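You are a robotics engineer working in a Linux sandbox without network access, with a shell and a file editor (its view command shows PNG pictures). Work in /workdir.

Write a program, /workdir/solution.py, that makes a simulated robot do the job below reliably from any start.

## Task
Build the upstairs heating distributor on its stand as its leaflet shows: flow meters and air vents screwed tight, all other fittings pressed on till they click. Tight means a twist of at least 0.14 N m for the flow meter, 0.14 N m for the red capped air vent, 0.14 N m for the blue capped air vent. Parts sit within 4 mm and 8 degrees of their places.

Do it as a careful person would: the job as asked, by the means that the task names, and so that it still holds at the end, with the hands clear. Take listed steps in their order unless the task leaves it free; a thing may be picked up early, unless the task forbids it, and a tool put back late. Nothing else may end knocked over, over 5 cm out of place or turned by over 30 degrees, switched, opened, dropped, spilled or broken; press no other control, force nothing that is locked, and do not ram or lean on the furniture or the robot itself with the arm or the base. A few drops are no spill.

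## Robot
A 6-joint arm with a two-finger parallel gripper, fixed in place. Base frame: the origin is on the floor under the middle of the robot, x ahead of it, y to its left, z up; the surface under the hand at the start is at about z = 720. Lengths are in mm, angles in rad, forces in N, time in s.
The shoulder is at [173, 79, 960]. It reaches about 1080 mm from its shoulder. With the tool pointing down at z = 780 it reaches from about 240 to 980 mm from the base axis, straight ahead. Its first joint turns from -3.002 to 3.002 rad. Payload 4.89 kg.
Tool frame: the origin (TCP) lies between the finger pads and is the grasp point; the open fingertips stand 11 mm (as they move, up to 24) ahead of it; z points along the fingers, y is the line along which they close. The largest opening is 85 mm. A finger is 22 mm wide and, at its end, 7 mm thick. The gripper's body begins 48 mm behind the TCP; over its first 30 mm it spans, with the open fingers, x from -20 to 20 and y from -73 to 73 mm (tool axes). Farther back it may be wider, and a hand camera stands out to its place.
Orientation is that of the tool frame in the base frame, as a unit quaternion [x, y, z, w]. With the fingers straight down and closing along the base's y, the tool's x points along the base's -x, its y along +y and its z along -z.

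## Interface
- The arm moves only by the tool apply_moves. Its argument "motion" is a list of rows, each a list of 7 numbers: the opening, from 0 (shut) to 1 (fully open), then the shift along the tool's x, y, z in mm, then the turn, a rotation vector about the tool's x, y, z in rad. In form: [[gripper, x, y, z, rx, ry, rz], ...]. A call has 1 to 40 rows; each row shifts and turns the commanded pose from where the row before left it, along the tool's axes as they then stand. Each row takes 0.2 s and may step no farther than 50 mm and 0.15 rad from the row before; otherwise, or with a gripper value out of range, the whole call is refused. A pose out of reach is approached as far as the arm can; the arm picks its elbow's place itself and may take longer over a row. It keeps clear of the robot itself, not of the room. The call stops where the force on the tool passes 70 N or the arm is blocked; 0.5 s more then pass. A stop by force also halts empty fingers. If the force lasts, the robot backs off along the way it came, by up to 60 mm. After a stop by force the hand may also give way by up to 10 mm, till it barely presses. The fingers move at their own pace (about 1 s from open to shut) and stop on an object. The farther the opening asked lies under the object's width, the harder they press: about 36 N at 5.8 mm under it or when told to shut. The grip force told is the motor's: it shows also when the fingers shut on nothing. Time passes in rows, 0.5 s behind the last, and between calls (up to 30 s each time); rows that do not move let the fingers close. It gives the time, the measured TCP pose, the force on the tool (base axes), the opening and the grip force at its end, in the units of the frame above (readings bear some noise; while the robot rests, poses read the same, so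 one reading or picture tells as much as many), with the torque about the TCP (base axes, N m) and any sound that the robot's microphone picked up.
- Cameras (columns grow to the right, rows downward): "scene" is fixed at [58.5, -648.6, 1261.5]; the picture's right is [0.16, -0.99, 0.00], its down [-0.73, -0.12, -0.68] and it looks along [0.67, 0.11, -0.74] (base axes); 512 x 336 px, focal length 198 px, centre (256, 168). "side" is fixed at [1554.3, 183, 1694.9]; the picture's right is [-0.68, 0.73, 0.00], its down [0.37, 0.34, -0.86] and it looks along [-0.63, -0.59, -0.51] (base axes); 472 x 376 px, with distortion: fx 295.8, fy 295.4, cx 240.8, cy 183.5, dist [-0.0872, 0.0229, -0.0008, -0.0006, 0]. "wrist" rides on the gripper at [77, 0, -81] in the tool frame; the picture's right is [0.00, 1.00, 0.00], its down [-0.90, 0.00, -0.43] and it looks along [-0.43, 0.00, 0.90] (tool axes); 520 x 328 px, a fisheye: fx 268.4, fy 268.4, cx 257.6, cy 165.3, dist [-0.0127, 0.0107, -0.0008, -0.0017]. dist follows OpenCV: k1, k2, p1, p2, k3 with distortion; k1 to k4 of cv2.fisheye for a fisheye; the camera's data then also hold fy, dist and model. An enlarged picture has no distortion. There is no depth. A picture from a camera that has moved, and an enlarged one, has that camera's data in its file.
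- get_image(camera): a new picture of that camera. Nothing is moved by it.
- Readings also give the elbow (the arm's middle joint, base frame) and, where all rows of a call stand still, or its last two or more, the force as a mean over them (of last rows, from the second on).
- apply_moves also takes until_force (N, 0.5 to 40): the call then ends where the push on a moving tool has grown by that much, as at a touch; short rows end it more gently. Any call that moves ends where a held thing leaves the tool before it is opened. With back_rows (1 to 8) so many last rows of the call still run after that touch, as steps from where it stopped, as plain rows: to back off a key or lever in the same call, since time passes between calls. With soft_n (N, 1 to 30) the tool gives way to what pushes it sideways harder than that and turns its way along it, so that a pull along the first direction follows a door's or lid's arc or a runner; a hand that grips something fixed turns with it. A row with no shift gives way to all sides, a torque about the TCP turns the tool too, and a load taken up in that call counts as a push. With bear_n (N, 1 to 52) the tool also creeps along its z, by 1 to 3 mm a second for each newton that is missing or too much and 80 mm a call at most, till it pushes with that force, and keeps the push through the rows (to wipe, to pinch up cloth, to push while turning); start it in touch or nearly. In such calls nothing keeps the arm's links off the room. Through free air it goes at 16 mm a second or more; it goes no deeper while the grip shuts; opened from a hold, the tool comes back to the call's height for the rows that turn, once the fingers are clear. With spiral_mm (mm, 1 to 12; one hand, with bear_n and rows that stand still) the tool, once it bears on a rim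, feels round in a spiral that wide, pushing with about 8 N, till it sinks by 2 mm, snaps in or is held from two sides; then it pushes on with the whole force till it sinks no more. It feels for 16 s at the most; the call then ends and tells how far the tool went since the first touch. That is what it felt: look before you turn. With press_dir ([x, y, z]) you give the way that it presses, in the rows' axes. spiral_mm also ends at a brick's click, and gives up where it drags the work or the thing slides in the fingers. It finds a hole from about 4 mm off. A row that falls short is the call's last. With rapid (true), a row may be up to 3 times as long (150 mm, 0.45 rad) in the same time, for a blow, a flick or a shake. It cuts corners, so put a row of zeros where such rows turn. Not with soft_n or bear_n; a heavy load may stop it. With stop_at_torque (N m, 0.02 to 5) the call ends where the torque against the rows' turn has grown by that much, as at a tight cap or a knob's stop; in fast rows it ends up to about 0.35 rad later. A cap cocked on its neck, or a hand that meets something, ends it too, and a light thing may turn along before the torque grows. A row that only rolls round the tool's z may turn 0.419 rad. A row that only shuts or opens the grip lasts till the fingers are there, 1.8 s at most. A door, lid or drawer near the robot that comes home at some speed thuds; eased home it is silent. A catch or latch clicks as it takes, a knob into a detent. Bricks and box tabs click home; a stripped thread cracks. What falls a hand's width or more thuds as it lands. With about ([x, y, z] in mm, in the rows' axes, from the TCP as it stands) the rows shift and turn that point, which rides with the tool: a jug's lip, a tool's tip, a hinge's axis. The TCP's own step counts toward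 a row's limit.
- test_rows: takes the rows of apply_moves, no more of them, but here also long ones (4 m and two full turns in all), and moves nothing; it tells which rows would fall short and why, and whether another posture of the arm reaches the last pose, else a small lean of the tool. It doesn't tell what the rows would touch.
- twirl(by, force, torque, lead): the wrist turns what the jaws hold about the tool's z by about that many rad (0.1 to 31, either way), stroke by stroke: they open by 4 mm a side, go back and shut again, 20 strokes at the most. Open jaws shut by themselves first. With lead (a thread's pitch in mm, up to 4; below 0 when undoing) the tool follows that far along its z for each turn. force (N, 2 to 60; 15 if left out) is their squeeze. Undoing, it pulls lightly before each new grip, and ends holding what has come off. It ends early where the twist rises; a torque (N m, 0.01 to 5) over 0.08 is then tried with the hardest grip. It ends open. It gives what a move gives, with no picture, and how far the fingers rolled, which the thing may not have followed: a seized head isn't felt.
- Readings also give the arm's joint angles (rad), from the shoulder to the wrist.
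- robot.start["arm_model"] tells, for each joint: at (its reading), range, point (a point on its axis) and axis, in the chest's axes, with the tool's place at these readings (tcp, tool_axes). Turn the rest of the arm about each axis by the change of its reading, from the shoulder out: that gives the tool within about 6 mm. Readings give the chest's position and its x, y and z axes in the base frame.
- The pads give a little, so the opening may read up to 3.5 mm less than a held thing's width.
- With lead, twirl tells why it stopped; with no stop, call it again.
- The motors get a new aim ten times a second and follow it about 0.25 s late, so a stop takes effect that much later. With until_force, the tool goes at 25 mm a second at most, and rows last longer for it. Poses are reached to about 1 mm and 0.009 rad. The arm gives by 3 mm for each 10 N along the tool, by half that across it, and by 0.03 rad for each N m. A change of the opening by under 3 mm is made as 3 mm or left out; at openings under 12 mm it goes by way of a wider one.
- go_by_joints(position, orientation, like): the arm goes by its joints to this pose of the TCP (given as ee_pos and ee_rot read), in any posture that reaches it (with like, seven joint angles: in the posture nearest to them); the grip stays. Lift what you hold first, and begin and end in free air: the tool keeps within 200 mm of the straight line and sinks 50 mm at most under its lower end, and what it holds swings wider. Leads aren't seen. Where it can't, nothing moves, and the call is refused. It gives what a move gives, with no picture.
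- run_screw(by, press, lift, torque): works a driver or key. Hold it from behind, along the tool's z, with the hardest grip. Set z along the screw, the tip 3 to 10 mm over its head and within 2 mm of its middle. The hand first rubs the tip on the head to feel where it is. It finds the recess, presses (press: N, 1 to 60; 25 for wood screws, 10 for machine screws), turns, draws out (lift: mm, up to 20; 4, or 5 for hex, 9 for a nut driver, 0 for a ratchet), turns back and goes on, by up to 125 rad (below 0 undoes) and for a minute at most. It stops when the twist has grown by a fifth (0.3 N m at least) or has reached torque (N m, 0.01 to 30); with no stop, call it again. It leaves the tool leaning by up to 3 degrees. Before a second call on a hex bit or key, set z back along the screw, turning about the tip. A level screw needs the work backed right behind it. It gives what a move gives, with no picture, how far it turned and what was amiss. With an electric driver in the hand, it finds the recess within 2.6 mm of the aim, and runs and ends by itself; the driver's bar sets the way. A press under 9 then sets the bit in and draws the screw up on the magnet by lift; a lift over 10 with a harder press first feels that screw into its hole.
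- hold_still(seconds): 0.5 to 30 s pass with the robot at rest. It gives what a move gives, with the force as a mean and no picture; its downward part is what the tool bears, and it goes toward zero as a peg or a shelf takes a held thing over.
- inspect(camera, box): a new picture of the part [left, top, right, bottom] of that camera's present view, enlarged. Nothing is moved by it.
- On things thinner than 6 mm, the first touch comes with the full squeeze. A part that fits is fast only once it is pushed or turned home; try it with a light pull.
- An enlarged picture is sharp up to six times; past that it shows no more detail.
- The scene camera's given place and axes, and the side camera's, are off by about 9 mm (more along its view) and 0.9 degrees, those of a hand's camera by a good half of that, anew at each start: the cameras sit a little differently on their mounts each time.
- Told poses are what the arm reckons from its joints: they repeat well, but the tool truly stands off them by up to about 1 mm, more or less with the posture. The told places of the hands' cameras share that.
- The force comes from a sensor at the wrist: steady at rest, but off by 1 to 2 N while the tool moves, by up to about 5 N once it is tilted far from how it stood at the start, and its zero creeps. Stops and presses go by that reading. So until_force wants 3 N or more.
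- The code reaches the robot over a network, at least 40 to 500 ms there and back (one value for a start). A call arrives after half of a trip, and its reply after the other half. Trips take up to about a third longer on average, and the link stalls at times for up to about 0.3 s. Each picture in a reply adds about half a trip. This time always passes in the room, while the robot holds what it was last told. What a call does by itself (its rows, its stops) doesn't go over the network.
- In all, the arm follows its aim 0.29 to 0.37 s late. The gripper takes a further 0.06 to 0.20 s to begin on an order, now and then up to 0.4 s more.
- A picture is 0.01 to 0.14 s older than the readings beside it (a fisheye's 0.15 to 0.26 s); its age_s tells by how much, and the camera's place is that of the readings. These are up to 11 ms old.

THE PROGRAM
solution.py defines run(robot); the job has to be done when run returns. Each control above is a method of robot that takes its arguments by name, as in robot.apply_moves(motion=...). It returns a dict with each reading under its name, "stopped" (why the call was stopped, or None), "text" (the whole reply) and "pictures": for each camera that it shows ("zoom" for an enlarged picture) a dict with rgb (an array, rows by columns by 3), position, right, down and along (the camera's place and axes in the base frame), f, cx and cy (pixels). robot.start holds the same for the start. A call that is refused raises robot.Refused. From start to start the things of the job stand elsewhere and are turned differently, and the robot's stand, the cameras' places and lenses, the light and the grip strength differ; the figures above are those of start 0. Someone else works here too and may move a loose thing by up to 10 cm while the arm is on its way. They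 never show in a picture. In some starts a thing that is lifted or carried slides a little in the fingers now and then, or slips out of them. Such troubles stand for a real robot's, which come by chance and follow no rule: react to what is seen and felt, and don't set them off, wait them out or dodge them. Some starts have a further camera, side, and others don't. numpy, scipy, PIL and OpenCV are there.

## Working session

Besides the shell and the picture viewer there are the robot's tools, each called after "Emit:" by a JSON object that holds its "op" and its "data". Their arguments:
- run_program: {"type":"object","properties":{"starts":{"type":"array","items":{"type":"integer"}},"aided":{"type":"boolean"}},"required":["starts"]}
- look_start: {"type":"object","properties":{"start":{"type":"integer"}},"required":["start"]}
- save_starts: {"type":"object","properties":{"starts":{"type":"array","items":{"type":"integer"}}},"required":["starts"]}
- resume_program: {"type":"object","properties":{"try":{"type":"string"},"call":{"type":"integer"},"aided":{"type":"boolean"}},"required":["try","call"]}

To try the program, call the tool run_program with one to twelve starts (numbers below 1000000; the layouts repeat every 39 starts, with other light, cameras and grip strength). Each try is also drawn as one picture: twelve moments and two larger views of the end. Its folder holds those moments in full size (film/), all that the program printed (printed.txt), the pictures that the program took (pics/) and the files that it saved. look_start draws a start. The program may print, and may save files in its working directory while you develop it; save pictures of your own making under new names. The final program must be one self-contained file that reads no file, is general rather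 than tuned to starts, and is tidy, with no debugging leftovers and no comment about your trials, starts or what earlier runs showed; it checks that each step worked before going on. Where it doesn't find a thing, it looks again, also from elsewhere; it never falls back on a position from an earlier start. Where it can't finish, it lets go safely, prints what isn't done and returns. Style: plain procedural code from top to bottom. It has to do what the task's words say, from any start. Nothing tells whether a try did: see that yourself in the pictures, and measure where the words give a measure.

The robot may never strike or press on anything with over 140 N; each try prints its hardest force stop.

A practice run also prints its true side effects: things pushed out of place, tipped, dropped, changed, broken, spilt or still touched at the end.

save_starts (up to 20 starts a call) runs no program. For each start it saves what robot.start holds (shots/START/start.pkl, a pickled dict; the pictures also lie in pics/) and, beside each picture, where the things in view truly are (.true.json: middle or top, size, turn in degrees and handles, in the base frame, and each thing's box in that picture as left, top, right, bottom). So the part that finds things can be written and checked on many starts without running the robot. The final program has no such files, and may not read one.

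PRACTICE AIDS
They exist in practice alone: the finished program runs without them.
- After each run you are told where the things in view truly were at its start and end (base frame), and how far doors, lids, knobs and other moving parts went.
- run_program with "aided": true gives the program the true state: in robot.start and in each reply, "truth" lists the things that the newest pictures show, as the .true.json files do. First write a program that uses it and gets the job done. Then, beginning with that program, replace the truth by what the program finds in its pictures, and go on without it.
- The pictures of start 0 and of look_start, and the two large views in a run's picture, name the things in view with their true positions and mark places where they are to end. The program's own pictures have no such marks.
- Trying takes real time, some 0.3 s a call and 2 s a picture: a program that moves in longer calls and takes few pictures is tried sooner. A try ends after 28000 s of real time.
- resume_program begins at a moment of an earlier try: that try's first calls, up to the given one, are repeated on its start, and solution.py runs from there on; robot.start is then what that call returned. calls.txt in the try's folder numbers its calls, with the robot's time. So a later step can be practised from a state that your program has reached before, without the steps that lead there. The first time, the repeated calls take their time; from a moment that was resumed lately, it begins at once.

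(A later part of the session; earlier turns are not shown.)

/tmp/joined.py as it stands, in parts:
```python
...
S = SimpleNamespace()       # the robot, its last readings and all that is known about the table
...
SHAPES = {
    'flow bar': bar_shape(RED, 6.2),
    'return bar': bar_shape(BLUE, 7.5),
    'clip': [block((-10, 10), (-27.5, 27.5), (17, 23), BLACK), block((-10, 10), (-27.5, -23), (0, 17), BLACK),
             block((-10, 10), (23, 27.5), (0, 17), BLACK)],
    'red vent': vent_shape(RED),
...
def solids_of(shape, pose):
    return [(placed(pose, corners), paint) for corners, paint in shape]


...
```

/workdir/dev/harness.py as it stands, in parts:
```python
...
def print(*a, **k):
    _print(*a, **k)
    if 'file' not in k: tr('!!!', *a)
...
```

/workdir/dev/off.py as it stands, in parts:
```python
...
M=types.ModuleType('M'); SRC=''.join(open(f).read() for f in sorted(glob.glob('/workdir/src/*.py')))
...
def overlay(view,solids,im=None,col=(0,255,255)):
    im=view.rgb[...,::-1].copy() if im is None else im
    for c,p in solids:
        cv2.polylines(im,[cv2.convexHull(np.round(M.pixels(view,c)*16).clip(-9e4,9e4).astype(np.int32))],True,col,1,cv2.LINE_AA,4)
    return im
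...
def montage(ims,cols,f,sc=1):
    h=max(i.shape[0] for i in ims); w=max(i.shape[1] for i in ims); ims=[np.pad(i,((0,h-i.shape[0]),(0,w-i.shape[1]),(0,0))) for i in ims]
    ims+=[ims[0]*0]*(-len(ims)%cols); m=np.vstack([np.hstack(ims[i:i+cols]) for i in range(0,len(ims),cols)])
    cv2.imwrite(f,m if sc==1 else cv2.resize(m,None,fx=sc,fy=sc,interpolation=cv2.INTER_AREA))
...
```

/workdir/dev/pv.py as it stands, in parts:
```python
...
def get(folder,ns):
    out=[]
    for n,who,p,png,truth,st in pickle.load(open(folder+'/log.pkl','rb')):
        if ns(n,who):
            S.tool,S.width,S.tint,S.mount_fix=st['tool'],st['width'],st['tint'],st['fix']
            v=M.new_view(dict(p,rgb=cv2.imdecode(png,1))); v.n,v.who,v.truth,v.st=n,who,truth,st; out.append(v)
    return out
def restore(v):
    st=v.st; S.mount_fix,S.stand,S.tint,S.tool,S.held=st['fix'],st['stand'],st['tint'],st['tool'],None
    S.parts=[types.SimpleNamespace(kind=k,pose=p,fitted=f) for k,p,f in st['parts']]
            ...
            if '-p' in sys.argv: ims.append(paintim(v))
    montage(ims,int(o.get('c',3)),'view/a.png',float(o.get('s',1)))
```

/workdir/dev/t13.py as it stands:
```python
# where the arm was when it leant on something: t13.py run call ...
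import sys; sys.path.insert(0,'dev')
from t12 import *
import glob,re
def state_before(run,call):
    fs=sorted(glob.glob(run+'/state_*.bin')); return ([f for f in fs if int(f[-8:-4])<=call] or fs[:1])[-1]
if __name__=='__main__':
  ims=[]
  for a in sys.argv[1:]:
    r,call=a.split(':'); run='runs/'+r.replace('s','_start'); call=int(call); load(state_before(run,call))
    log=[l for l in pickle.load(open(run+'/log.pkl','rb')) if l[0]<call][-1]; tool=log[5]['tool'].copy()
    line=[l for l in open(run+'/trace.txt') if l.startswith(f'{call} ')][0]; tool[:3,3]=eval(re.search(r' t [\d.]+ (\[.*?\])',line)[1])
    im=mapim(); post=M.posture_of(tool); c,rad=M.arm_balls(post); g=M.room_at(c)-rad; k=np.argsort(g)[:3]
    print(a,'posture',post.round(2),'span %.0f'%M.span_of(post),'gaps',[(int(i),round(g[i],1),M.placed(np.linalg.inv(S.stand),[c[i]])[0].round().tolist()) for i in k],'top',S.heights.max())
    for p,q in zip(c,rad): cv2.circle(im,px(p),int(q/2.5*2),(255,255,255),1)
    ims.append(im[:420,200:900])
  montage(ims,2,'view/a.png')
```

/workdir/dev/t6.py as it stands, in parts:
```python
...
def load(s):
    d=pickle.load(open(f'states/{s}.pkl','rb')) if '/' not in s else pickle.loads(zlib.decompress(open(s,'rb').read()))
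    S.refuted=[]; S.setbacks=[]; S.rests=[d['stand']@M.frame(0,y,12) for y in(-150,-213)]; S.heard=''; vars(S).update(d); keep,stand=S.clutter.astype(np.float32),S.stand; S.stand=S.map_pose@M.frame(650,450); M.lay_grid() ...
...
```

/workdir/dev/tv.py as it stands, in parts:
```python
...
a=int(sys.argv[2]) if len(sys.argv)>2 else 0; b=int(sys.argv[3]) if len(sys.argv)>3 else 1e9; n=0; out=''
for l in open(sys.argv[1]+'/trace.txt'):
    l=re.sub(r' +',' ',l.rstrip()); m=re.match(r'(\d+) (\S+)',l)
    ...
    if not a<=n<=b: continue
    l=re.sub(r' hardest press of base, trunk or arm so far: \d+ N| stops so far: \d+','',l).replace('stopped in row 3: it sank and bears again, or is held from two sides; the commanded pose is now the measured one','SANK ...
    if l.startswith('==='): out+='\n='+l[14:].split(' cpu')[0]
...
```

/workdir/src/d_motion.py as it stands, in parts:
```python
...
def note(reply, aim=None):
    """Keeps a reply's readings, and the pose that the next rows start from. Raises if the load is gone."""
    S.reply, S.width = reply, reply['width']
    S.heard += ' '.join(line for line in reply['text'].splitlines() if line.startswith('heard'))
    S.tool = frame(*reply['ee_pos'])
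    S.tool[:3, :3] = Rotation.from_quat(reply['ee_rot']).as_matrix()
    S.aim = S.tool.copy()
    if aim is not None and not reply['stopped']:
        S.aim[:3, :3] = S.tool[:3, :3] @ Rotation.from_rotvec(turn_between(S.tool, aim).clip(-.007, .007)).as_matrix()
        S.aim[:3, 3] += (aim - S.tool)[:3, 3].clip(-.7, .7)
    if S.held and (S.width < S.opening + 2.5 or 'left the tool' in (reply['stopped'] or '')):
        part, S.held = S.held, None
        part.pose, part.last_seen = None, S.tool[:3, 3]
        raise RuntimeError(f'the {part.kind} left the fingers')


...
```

```bash
cd /workdir; for s in 0 2 5 6 9 12 13 14 17 20 27 33; do echo "##### $s"; python dev/tv.py runs/038_start$s | grep -v "find no way\|Not done\|filled\|left the fingers" | sed 's/array(//; s/ final / F /; s/truth-belief//; s/ bar//g; s/Setback: the fingers did not shut.*/NOSHUT/; s/!!! //' | cut -c1-150 | head -16; done | cut -c1-140; cat > dev/t35.py <<'E'
# first search pictures after each test drop
import sys; sys.path.insert(0,'dev')
from pv import *
import re,glob
ims=[]
for run in sorted(glob.glob(f'runs/{sys.argv[1]}_start*'),key=lambda r:int(r.split('start')[1])):
    ns=[]; want=False
    for l in open(run+'/trace.txt'):
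        if 'left the fingers' in l: want=True
        if want and 'recheck/look_at/picture' in l: ns.append(int(l.split()[0])); want=False
    for v in get(run,lambda n,w:n in ns):
        restore(v); im=v.rgb[...,::-1].copy(); overlay(v,[s for p in S.parts[:2] if p.pose is not None for s in M.solids_of(M.SHAPES[p.kind],p.pose)],im)
        cv2.putText(im,f'{run[5:]}:{v.n}',(5,25),0,.9,(255,255,0),2); ims.append(im)
montage(ims,5,'view/a.png',.72)
E
python dev/t35.py 038
```

```text
##### 0

= 44 flow
  46 flow F c1.1 w 32 16 sw0 from [-34. -150.8] to [0. 45.] ^-0.7 w31.9
  52 TEST DROP 5
  58 search flow ([-44.3, 7. , 35.6]), 'flow: [-6.2 3.6 -1.6] yaw -134.0 vs -43 tilt 93 vs 77')
= 93 return
##### 2

= 43 flow
  45 flow F c1.1 w 32 16 sw0 from [-34.1 -150.6] to [-0. 45.] ^-0.5 w32.0
  51 TEST DROP 4 heard: thud
  57 search flow ([-33.5, -100.1, 21.]), 'flow: [-0.8 0.5 -0.] yaw 45.0 vs -45 tilt 116 vs 120')
= 92 return
  95 return F c30.0 w 32 16 sw0 from [-34.3 -213.8] to [-0. -45.] ^-0.1 w32.0
  101 TEST DROP 3
  107 search return ([-33.1, -145.9, 28.8]), 'return: [5.5 -5.3 -0.8] yaw 44.0 vs 134 tilt 90 vs 75')
##### 5

= 43 flow
  45 flow F c1.1 w 32 16 sw0 from [-34.1 -151.] to [0. 45.] ^-0.5 w32.0
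  51 TEST DROP 3 heard: thud
  57 search flow ([-33.5, -90.8, 25.]), 'flow: [3.8 -3.7 -2.] yaw 45.0 vs 134 tilt 63 vs 59')
= 92 return
  95 return F c35.0 w 32 16 sw45 from [-34.3 -213.8] to [0. -45.] ^-0.3 w32.0
  101 TEST DROP 1
  107 search return ([-33.8, -214.9, 34.5]), 'return: [0.4 -0.6 -4.5] yaw 47.0 vs 47 tilt 0 vs 0')
  109 return F c38.0 w 32 16 sw45 from [-33.8 -214.6] to [0. -45.] ^-0.2 w32.0 ^0.3
  True[0.1 -45.1 29.5] return: [0.4 0.2 -4.6]
##### 6

= 43 flow
  45 flow F c1.3 w 32 16 sw7 from [-33.3 -150.2] to [0. 45.] ^0.2 w32.1
  51 TEST DROP 1
  57 search flow ([-35.4, -153.1, 35.4]), 'flow: [0.8 -0.1 -5.4] yaw 45.0 vs 45 tilt 0 vs 0')
  59 flow F c1.5 w 32 16 sw7 from [-35.6 -154.] to [0. 45.] ^0.0 w32.1 ^-0.5
  True[0.3 44.8 62.] flow: [0.4 0.6 -4.1]
= 73 return
  75 return F c0.0 w 32 16 sw0 from [-34. -213.2] to [-0. -45.] ^0.0 w32.1
  81 TEST DROP 2
  87 search return ([-34.7, -91.5, 25.3]), 'return: [5.8 -5.1 -4.3] yaw 45.0 vs 135 tilt 120 vs 57')
  89 return to spot c41.9 w 32 16 sw0 from [-35.3 -92.5] to [0.2 -220.2] ^-0.3 w33.9 ^12.9 ^3.3
  104 search return ([33.1, -224.6, 29.]), 'return: [3.8 -3.9 4.] yaw -135.0 vs 135 tilt 122 vs 112')
  106 return to spot c39.7 w 32 16 sw180 from [32.9 -225.1] to [0.2 -220.2] ^-0.4 w32.1 ^-4.3
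  120 search return ([-33.3, -236.8, 36.]), 'return: [-1.8 2.6 -1.] yaw 45.0 vs -45 tilt 59 vs 64')
  122 return to spot c40.0 w 32 16 sw180 from [-34.7 -237.1] to [0.2 -220.2] ^0.3 w33.9 ^0.7
##### 9

= 43 flow
  45 flow F c1.1 w 32 16 sw0 from [-33.3 -150.9] to [-0. 45.] ^-0.2 w32.0
  51 TEST DROP 4 heard: thud
  57 search flow ([-32.6, -97.6, 24.5]), 'flow: [1.9 -2.6 -3.5] yaw 45.0 vs -45 tilt 115 vs 121')
= 92 return
##### 12

= 43 flow
  45 flow F c0.9 w 32 16 sw7 from [-33. -150.2] to [0. 45.] ^-0.2 w31.9
  51 TEST DROP 6
  57 search flow ([-34.4, 47.8, 98.8]), 'flow: [1.4 -0.8 -3.8] yaw 45.0 vs 135 tilt 50 vs 54')
  59 flow F c9.0 w 32 16 sw0 from [-34.6 48.6] to [0. 45.] ^-0.1 w43.7 w58.1
  65 NOSHUT
  70 search flow ([-34.5, 47.9, 100.5]), 'flow: [1.5 -0.8 -5.5] yaw 45.0 vs 134 tilt 50 vs 54')
  72 flow F c9.2 w 32 16 sw15 from [-33.5 48.8] to [0. 45.] ^-0.0 w43.7 w58.1
  78 NOSHUT
  83 search flow ([-34.2, 47.8, 99.1]), 'flow: [1.2 -0.9 -4.1] yaw 45.0 vs 135 tilt 50 vs 58')
  85 flow F c10.5 w 32 16 sw22 from [-34.8 47.7] to [0. 45.] ^-0.1 w42.7 w58.3
  91 NOSHUT
  96 search flow ([-34. , 48.9, 98.9]), 'flow: [1.8 -1.9 -3.9] yaw 45.0 vs 135 tilt 49 vs 50')
  98 flow F c8.5 w 32 16 sw22 from [-33.7 49.8] to [0. 45.] ^-0.2 w44.4 w58.8
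  104 NOSHUT
##### 13

= 43 flow
  45 flow F c1.1 w 32 16 sw0 from [-33.7 -150.7] to [0. 45.] ^0.9 w32.0
  51 TEST DROP 6
  57 search flow ([-33. , 1.8, 38.9]), 'flow: [2.4 -5.3 2.1] yaw 45.0 vs 135 tilt 0 vs 116')
= 92 return
##### 14

= 43 flow
  45 flow F c0.9 w 32 16 sw7 from [-33.6 -150.1] to [-0. 45.] ^-0.2 w31.9
  51 TEST DROP 0
  57 search flow ([-34.1, -150.3, 36.1]), 'flow: [-0.2 1. -6.1] yaw 45.0 vs 45 tilt 0 vs 0')
  59 flow F c0.9 w 32 16 sw7 from [-33.7 -149.5] to [-0. 45.] ^0.1 w31.9 ^1.1
  True[0.9 45.4 62.] flow: [0.1 0.6 -4.1]
= 73 return
  75 return F c0.0 w 32 16 sw0 from [-34.5 -213.3] to [-0. -45.] ^-0.5 w31.9
  81 TEST DROP 1
  87 search return ([-33.3, -233.3, 34.2]), 'return: [-3.3 4.2 -1.2] yaw 45.0 vs -45 tilt 70 vs 69')
  89 return to spot c39.0 w 32 16 sw180 from [-33.9 -233.5] to [0.4 -221.2] ^-0.3 w31.9 ^-0.7
  103 search return ([-33.7, -236.1, 37.4]), 'return: [-3. 3.4 -2.4] yaw 45.0 vs -45 tilt 62 vs 67')
  105 return to spot c39.3 w 32 16 sw180 from [-34.4 -236.4] to [0.4 -221.2] ^0.1 w34.4 ^4.7
  119 search return ([-33.6, -235.5, 36.5]), 'return: [-2.6 4. -2.5] yaw 45.0 vs -45 tilt 64 vs 63')
  121 return to spot c17.9 w 44 16 sw0 from [-33.5 -235.7] to [0.4 -208.8] ^-0.0 w44.5 ^0.1
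##### 17

= 43 flow
  45 flow F c1.2 w 32 16 sw0 from [-33.6 -151.] to [-0. 45.] ^-0.1 w32.0
  51 TEST DROP 3 heard: thud
  57 search flow ([-31.4, -136. , 53.6]), 'flow: [4.1 -5.7 -22.6] yaw 47.0 vs -45 tilt 90 vs 71')
= 92 return
##### 20

= 43 flow
  45 flow F c1.1 w 32 16 sw0 from [-33.6 -151.3] to [0. 45.] ^-0.1 w31.9
  51 TEST DROP 7
  57 search flow ([-34.9, 41.1, 96.9]), 'flow: [-0.1 2.2 -1.9] yaw 45.0 vs -45 tilt 47 vs 48')
  59 flow F c7.5 w 32 16 sw0 from [-34.5 40.9] to [0. 45.] ^-0.6 w44.0 w58.5
  65 NOSHUT
  70 search flow ([-33.6, 40.4, 96.1]), 'flow: [-1.5 1.8 -1.1] yaw 45.0 vs -45 tilt 47 vs 47')
  72 flow F c7.7 w 32 16 sw22 from [-34.6 40.9] to [0. 45.] ^-0.2 w44.5 w58.0
  78 NOSHUT
  83 search flow ([-33.6, 39.8, 96.4]), 'flow: [-1.9 2.2 -1.4] yaw 45.0 vs 45 tilt 47 vs 45')
  85 flow F c7.4 w 32 16 sw22 from [-34. 40.3] to [0. 45.] ^-0.3 w44.5 w58.0
  91 NOSHUT
  96 search flow ([-34.5, 41.9, 100.]), 'flow: [0.2 0.4 -6.] yaw 45.0 vs -45 tilt 46 vs 49')
  98 flow F c8.2 w 32 16 sw22 from [-34.3 38.8] to [0. 45.] ^-0.3 w44.0 w58.5
  104 NOSHUT
##### 27

= 43 flow
  45 flow F c0.9 w 32 16 sw7 from [-34. -149.9] to [-0. 45.] ^0.6 w32.0
  50 TEST DROP 4
  56 search flow ([-34.3, -149.7, 35.9]), 'flow: [0.8 1.9 -5.9] yaw 41.0 vs 41 tilt 0 vs 0')
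  58 flow F c0.9 w 32 16 sw7 from [-33.8 -149.5] to [-0. 45.] ^0.9 w32.0 ^0.3
  True[-0.1 44.8 62.] flow: [0.1 0.1 -4.1]
= 72 return
  74 return F c0.0 w 32 16 sw0 from [-33.9 -213.8] to [-0. -45.] ^0.7 w32.0
  80 TEST DROP 1
  88 search return ([33.3, -216.3, 34.1]), 'return: [-45.2 -48.8 -4.1] yaw 45.0 vs -136 tilt 0 vs 30') | rc90 FALSE  recheck False None
  94 search return ([-34.3, -220.5, 33.8]), 'return: [-0.2 2. -3.8] yaw 45.0 vs 45 tilt 0 vs 0')
  96 return F c0.0 w 32 16 sw0 from [-34.3 -219.2] to [-0. -45.] ^-0.1 w32.0 ^-0.3
  True[0.3 -45.1 29.5] return: [0.3 0.5 -4.6]
##### 33

= 44 flow
  46 flow F c1.1 w 32 16 sw7 from [-34. -151.1] to [0. 45.] ^0.1 w31.9
  52 TEST DROP 2 heard: thud
  58 search flow ([-34. , -166.7, 33.8]), 'flow: [5.4 -0.9 -1.8] yaw -90.0 vs 179 tilt 79 vs 72')
  60 flow to spot c52.5 w 32 16 sw180 from [-33.5 -166.1] to [0.2 -142.9] ^-0.0 w35.1 w47.7
  66 NOSHUT
  71 search flow ([-33.1, -166.8, 26.5]), 'flow: [4.5 -0. 1.5] yaw -90.0 vs 180 tilt 90 vs 88')
  73 flow to spot c51.2 w 32 9 sw180 from [-32.9 -167.] to [0.2 -142.9] ^0.4 w31.9 ^-4.1
  87 search flow ([-33.8, -138.8, 29.1]), 'flow: [-6.5 -0.7 4.9] yaw -91.0 vs -1 tilt 16 vs 98')
= 110 return
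  113 return F c0.9 w 32 16 sw0 from [-33.8 -216.3] to [0. -45.] ^-0.1 w31.9
  119 TEST DROP 0
  125 search return ([-32.4, -208.7, 31.9]), 'return: [-7.5 0.6 -1.9] yaw -90.0 vs -180 tilt 0 vs 54')
  127 return F c9.0 w 32 16 sw0 from [-33.6 -221.] to [0. -45.] ^-0.1 w38.0 w57.6
  133 NOSHUT
```

View /workdir/view/a.png

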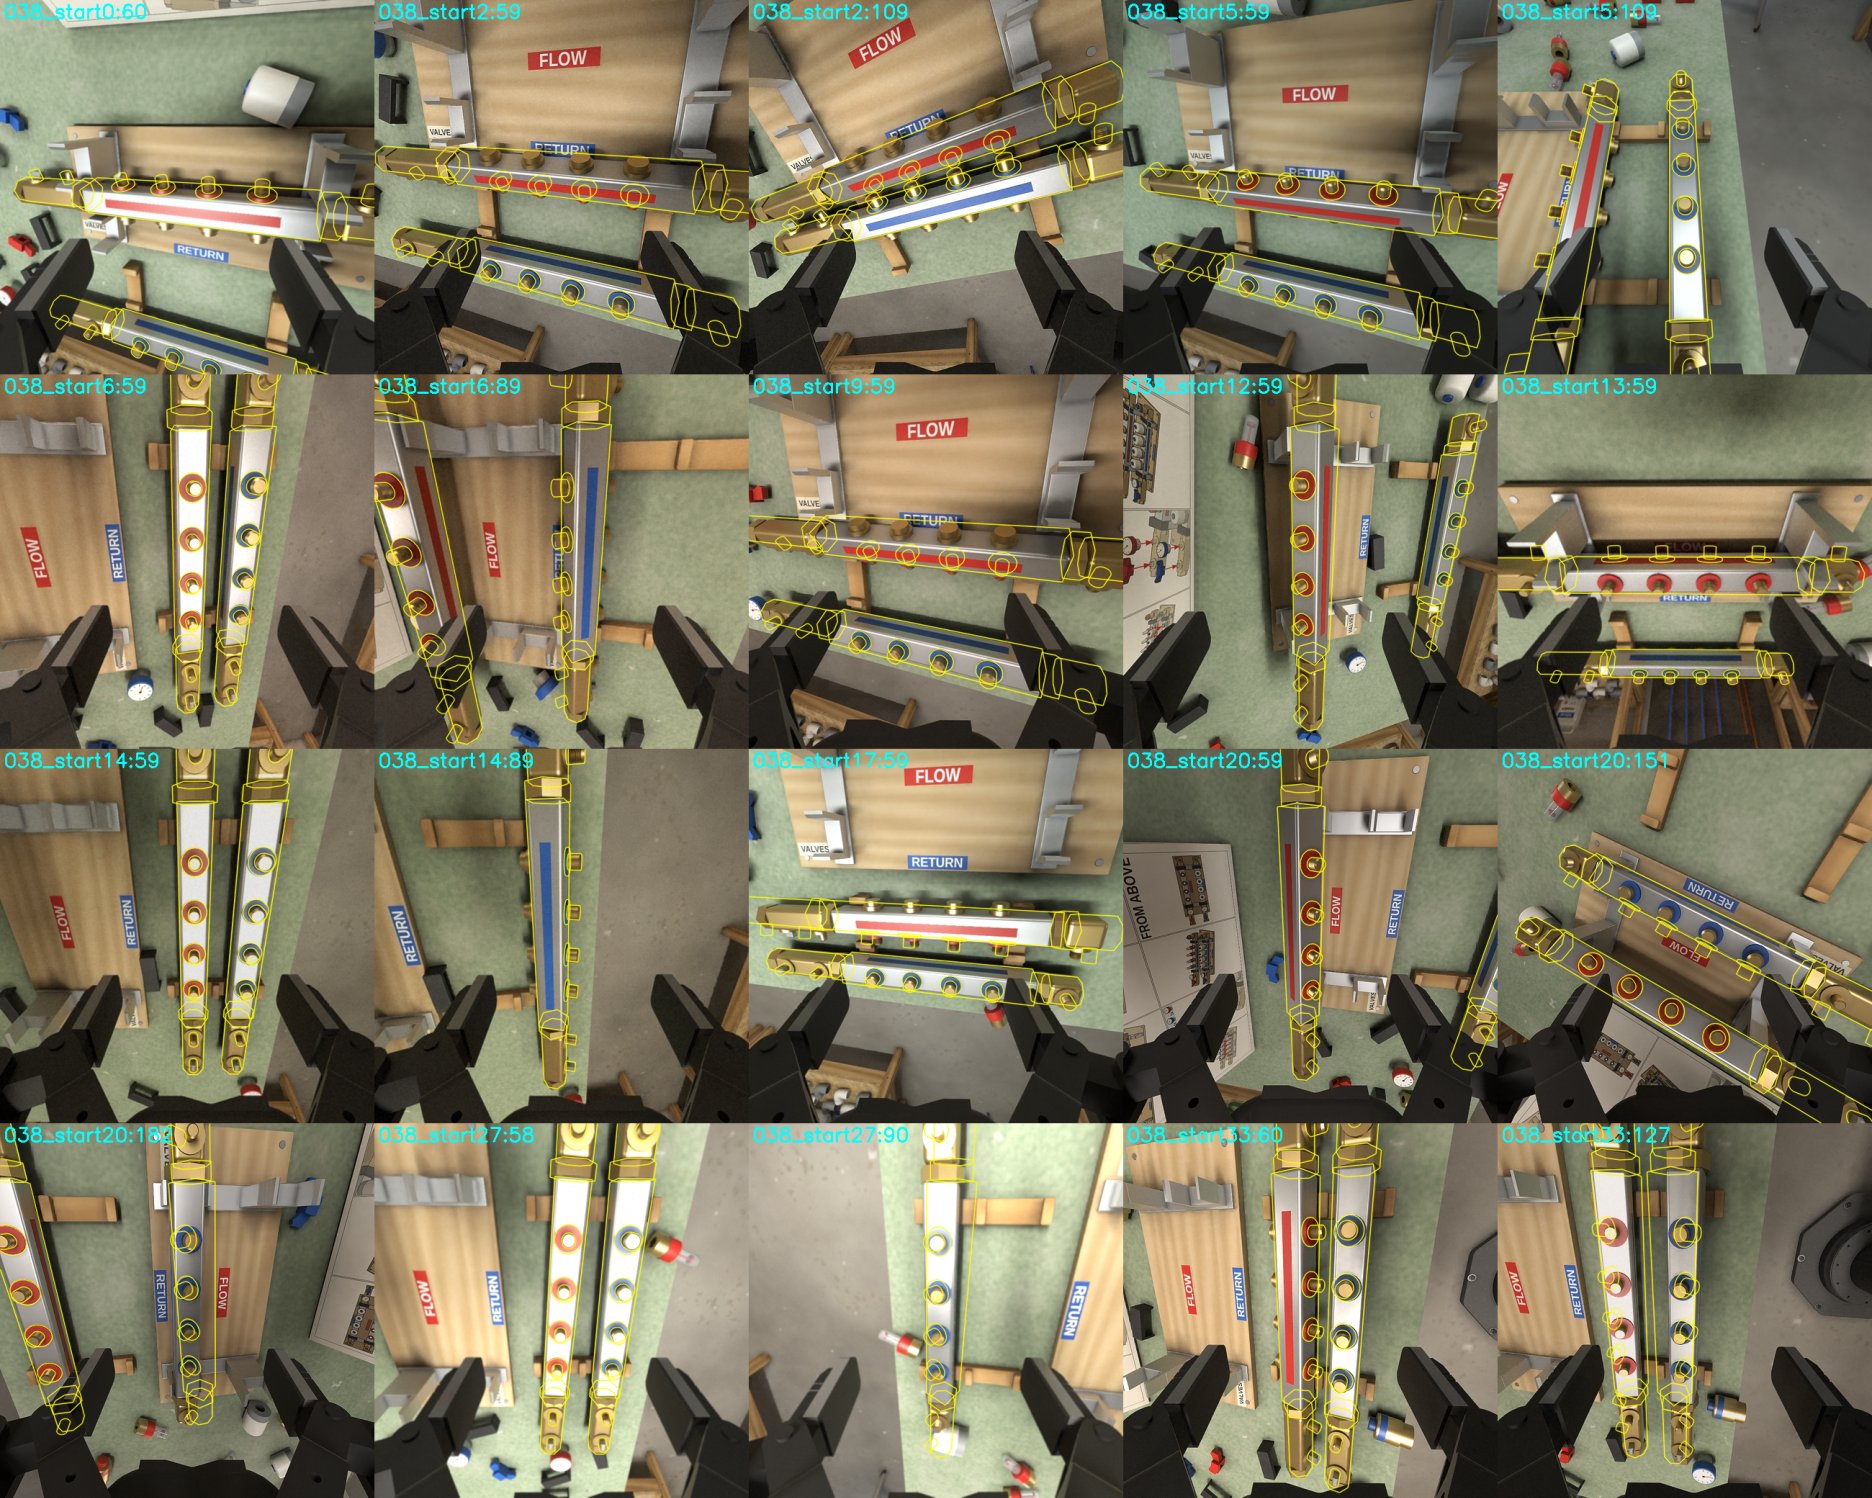

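```bash
cd /workdir; cat > dev/t36.py <<'E'
# collects the searches for fallen bars with their views and truth -> states/bars.pkl
import sys; sys.path.insert(0,'dev')
from t13 import *
out=[]
for run in sorted(sum((glob.glob(f'runs/{r}_start*') for r in sys.argv[1:]),[])):
    L={l[0]:l for l in pickle.load(open(run+'/log.pkl','rb'))}; lines=open(run+'/trace.txt').read().split('\n'); cur=[]; case=None; seen=set()
    for l in lines:
        m=re.match(r'(\d+) (\S+) picture',l)
        if m and 'search' in m[2]: cur.append(int(m[1])); case=None
        elif m and case and len(case['close'])<2: case['close'].append(int(m[1]))
        elif 'grip' in l or 'Setback' in l: case=None
        if l.startswith('!!! search'):
            kind=' '.join(l.split()[2:4])
            if 'bar' in kind and cur:
                t=[x for n in cur for x in L[n][4] or [] if x['name']==kind]
                key=t and (kind,tuple(t[0]['centre']))
                if t and key not in seen: seen.add(key); case=dict(run=run,kind=kind,far=cur,close=[],truth=t[0]); out.append(case)
            cur=[]
pickle.dump(out,open('states/bars.pkl','wb')); print(len(out))
for c in out: print(c['run'][5:],c['kind'][:4],c['far'],c['close'],c['truth']['tilt'],end=' | ')
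E
python dev/t36.py 038 033 034 035 036; python -c "
import pickle;print(pickle.load(open('/workdir/states/bars.pkl','rb'))[0]['truth'])"; python dev/pv.py 038s0:56,58,60 038s13:55,57,59 -p c=4 s=.8
```

```text
42
033_start83 retu [89, 91] [93, 95] 67 | 033_start83 retu [105, 107] [109, 111] 66 | 033_start83 retu [121, 123] [125, 127] 68 | 033_start83 retu [169, 171] [173, 175] 67 | 034_start83 retu [89, 91] [93, 95] 67 | 035_start83 retu [89, 91] [93, 95] 67 | 035_start83 retu [105, 107] [109, 111] 59 | 035_start83 retu [134, 136] [138, 140] 0 | 036_start137 retu [97, 99] [101] 99 | 038_start0 flow [56, 58] [60] 93 | 038_start12 flow [55, 57] [59, 61] 50 | 038_start12 flow [133, 135] [137, 139] 49 | 038_start13 flow [55, 57] [59] 0 | 038_start14 flow [55, 57] [59, 61] 0 | 038_start14 retu [85, 87] [89, 91] 70 | 038_start14 retu [101, 103] [105, 107] 62 | 038_start14 retu [117, 119] [121, 123] 64 | 038_start14 retu [133, 135] [137, 139] 0 | 038_start17 flow [55, 57] [59] 90 | 038_start2 flow [55, 57] [59] 116 | 038_start2 retu [105, 107] [109] 90 | 038_start20 flow [55, 57] [59, 61] 47 | 038_start20 flow [94, 96] [98, 100] 46 | 038_start20 retu [147, 149] [151, 153] 0 | 038_start20 flow [165, 167] [169, 171] 0 | 038_start20 retu [178, 180] [182, 184] 0 | 038_start27 flow [54, 56] [58, 60] 0 | 038_start27 retu [84, 86, 88] [90] 0 | 038_start33 flow [56, 58] [60, 62] 79 | 038_start33 flow [69, 71] [73, 75] 90 | 038_start33 flow [85, 87] [89] 16 | 038_start33 retu [123, 125] [127, 129] 0 | 038_start33 retu [136, 138] [140, 142] 0 | 038_start5 flow [55, 57] [59] 63 | 038_start5 retu [105, 107] [109, 111] 0 | 038_start6 flow [55, 57] [59, 61] 0 | 038_start6 retu [85, 87] [89, 91] 120 | 038_start6 retu [102, 104] [106, 108] 122 | 038_start6 retu [118, 120] [122, 124] 59 | 038_start6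 retu [166, 168] [170, 172] 0 | 038_start6 retu [179, 181] [] 74 | 038_start9 flow [55, 57] [59] 115 | {'name': 'return bar', 'centre': [709.0, -332.0, 743.0], 'size': [417.0, 41.0, 58.0], 'yaw': 45.0, 'tilt': 67, 'foot_top_z': [712.0, 773.0]}
```

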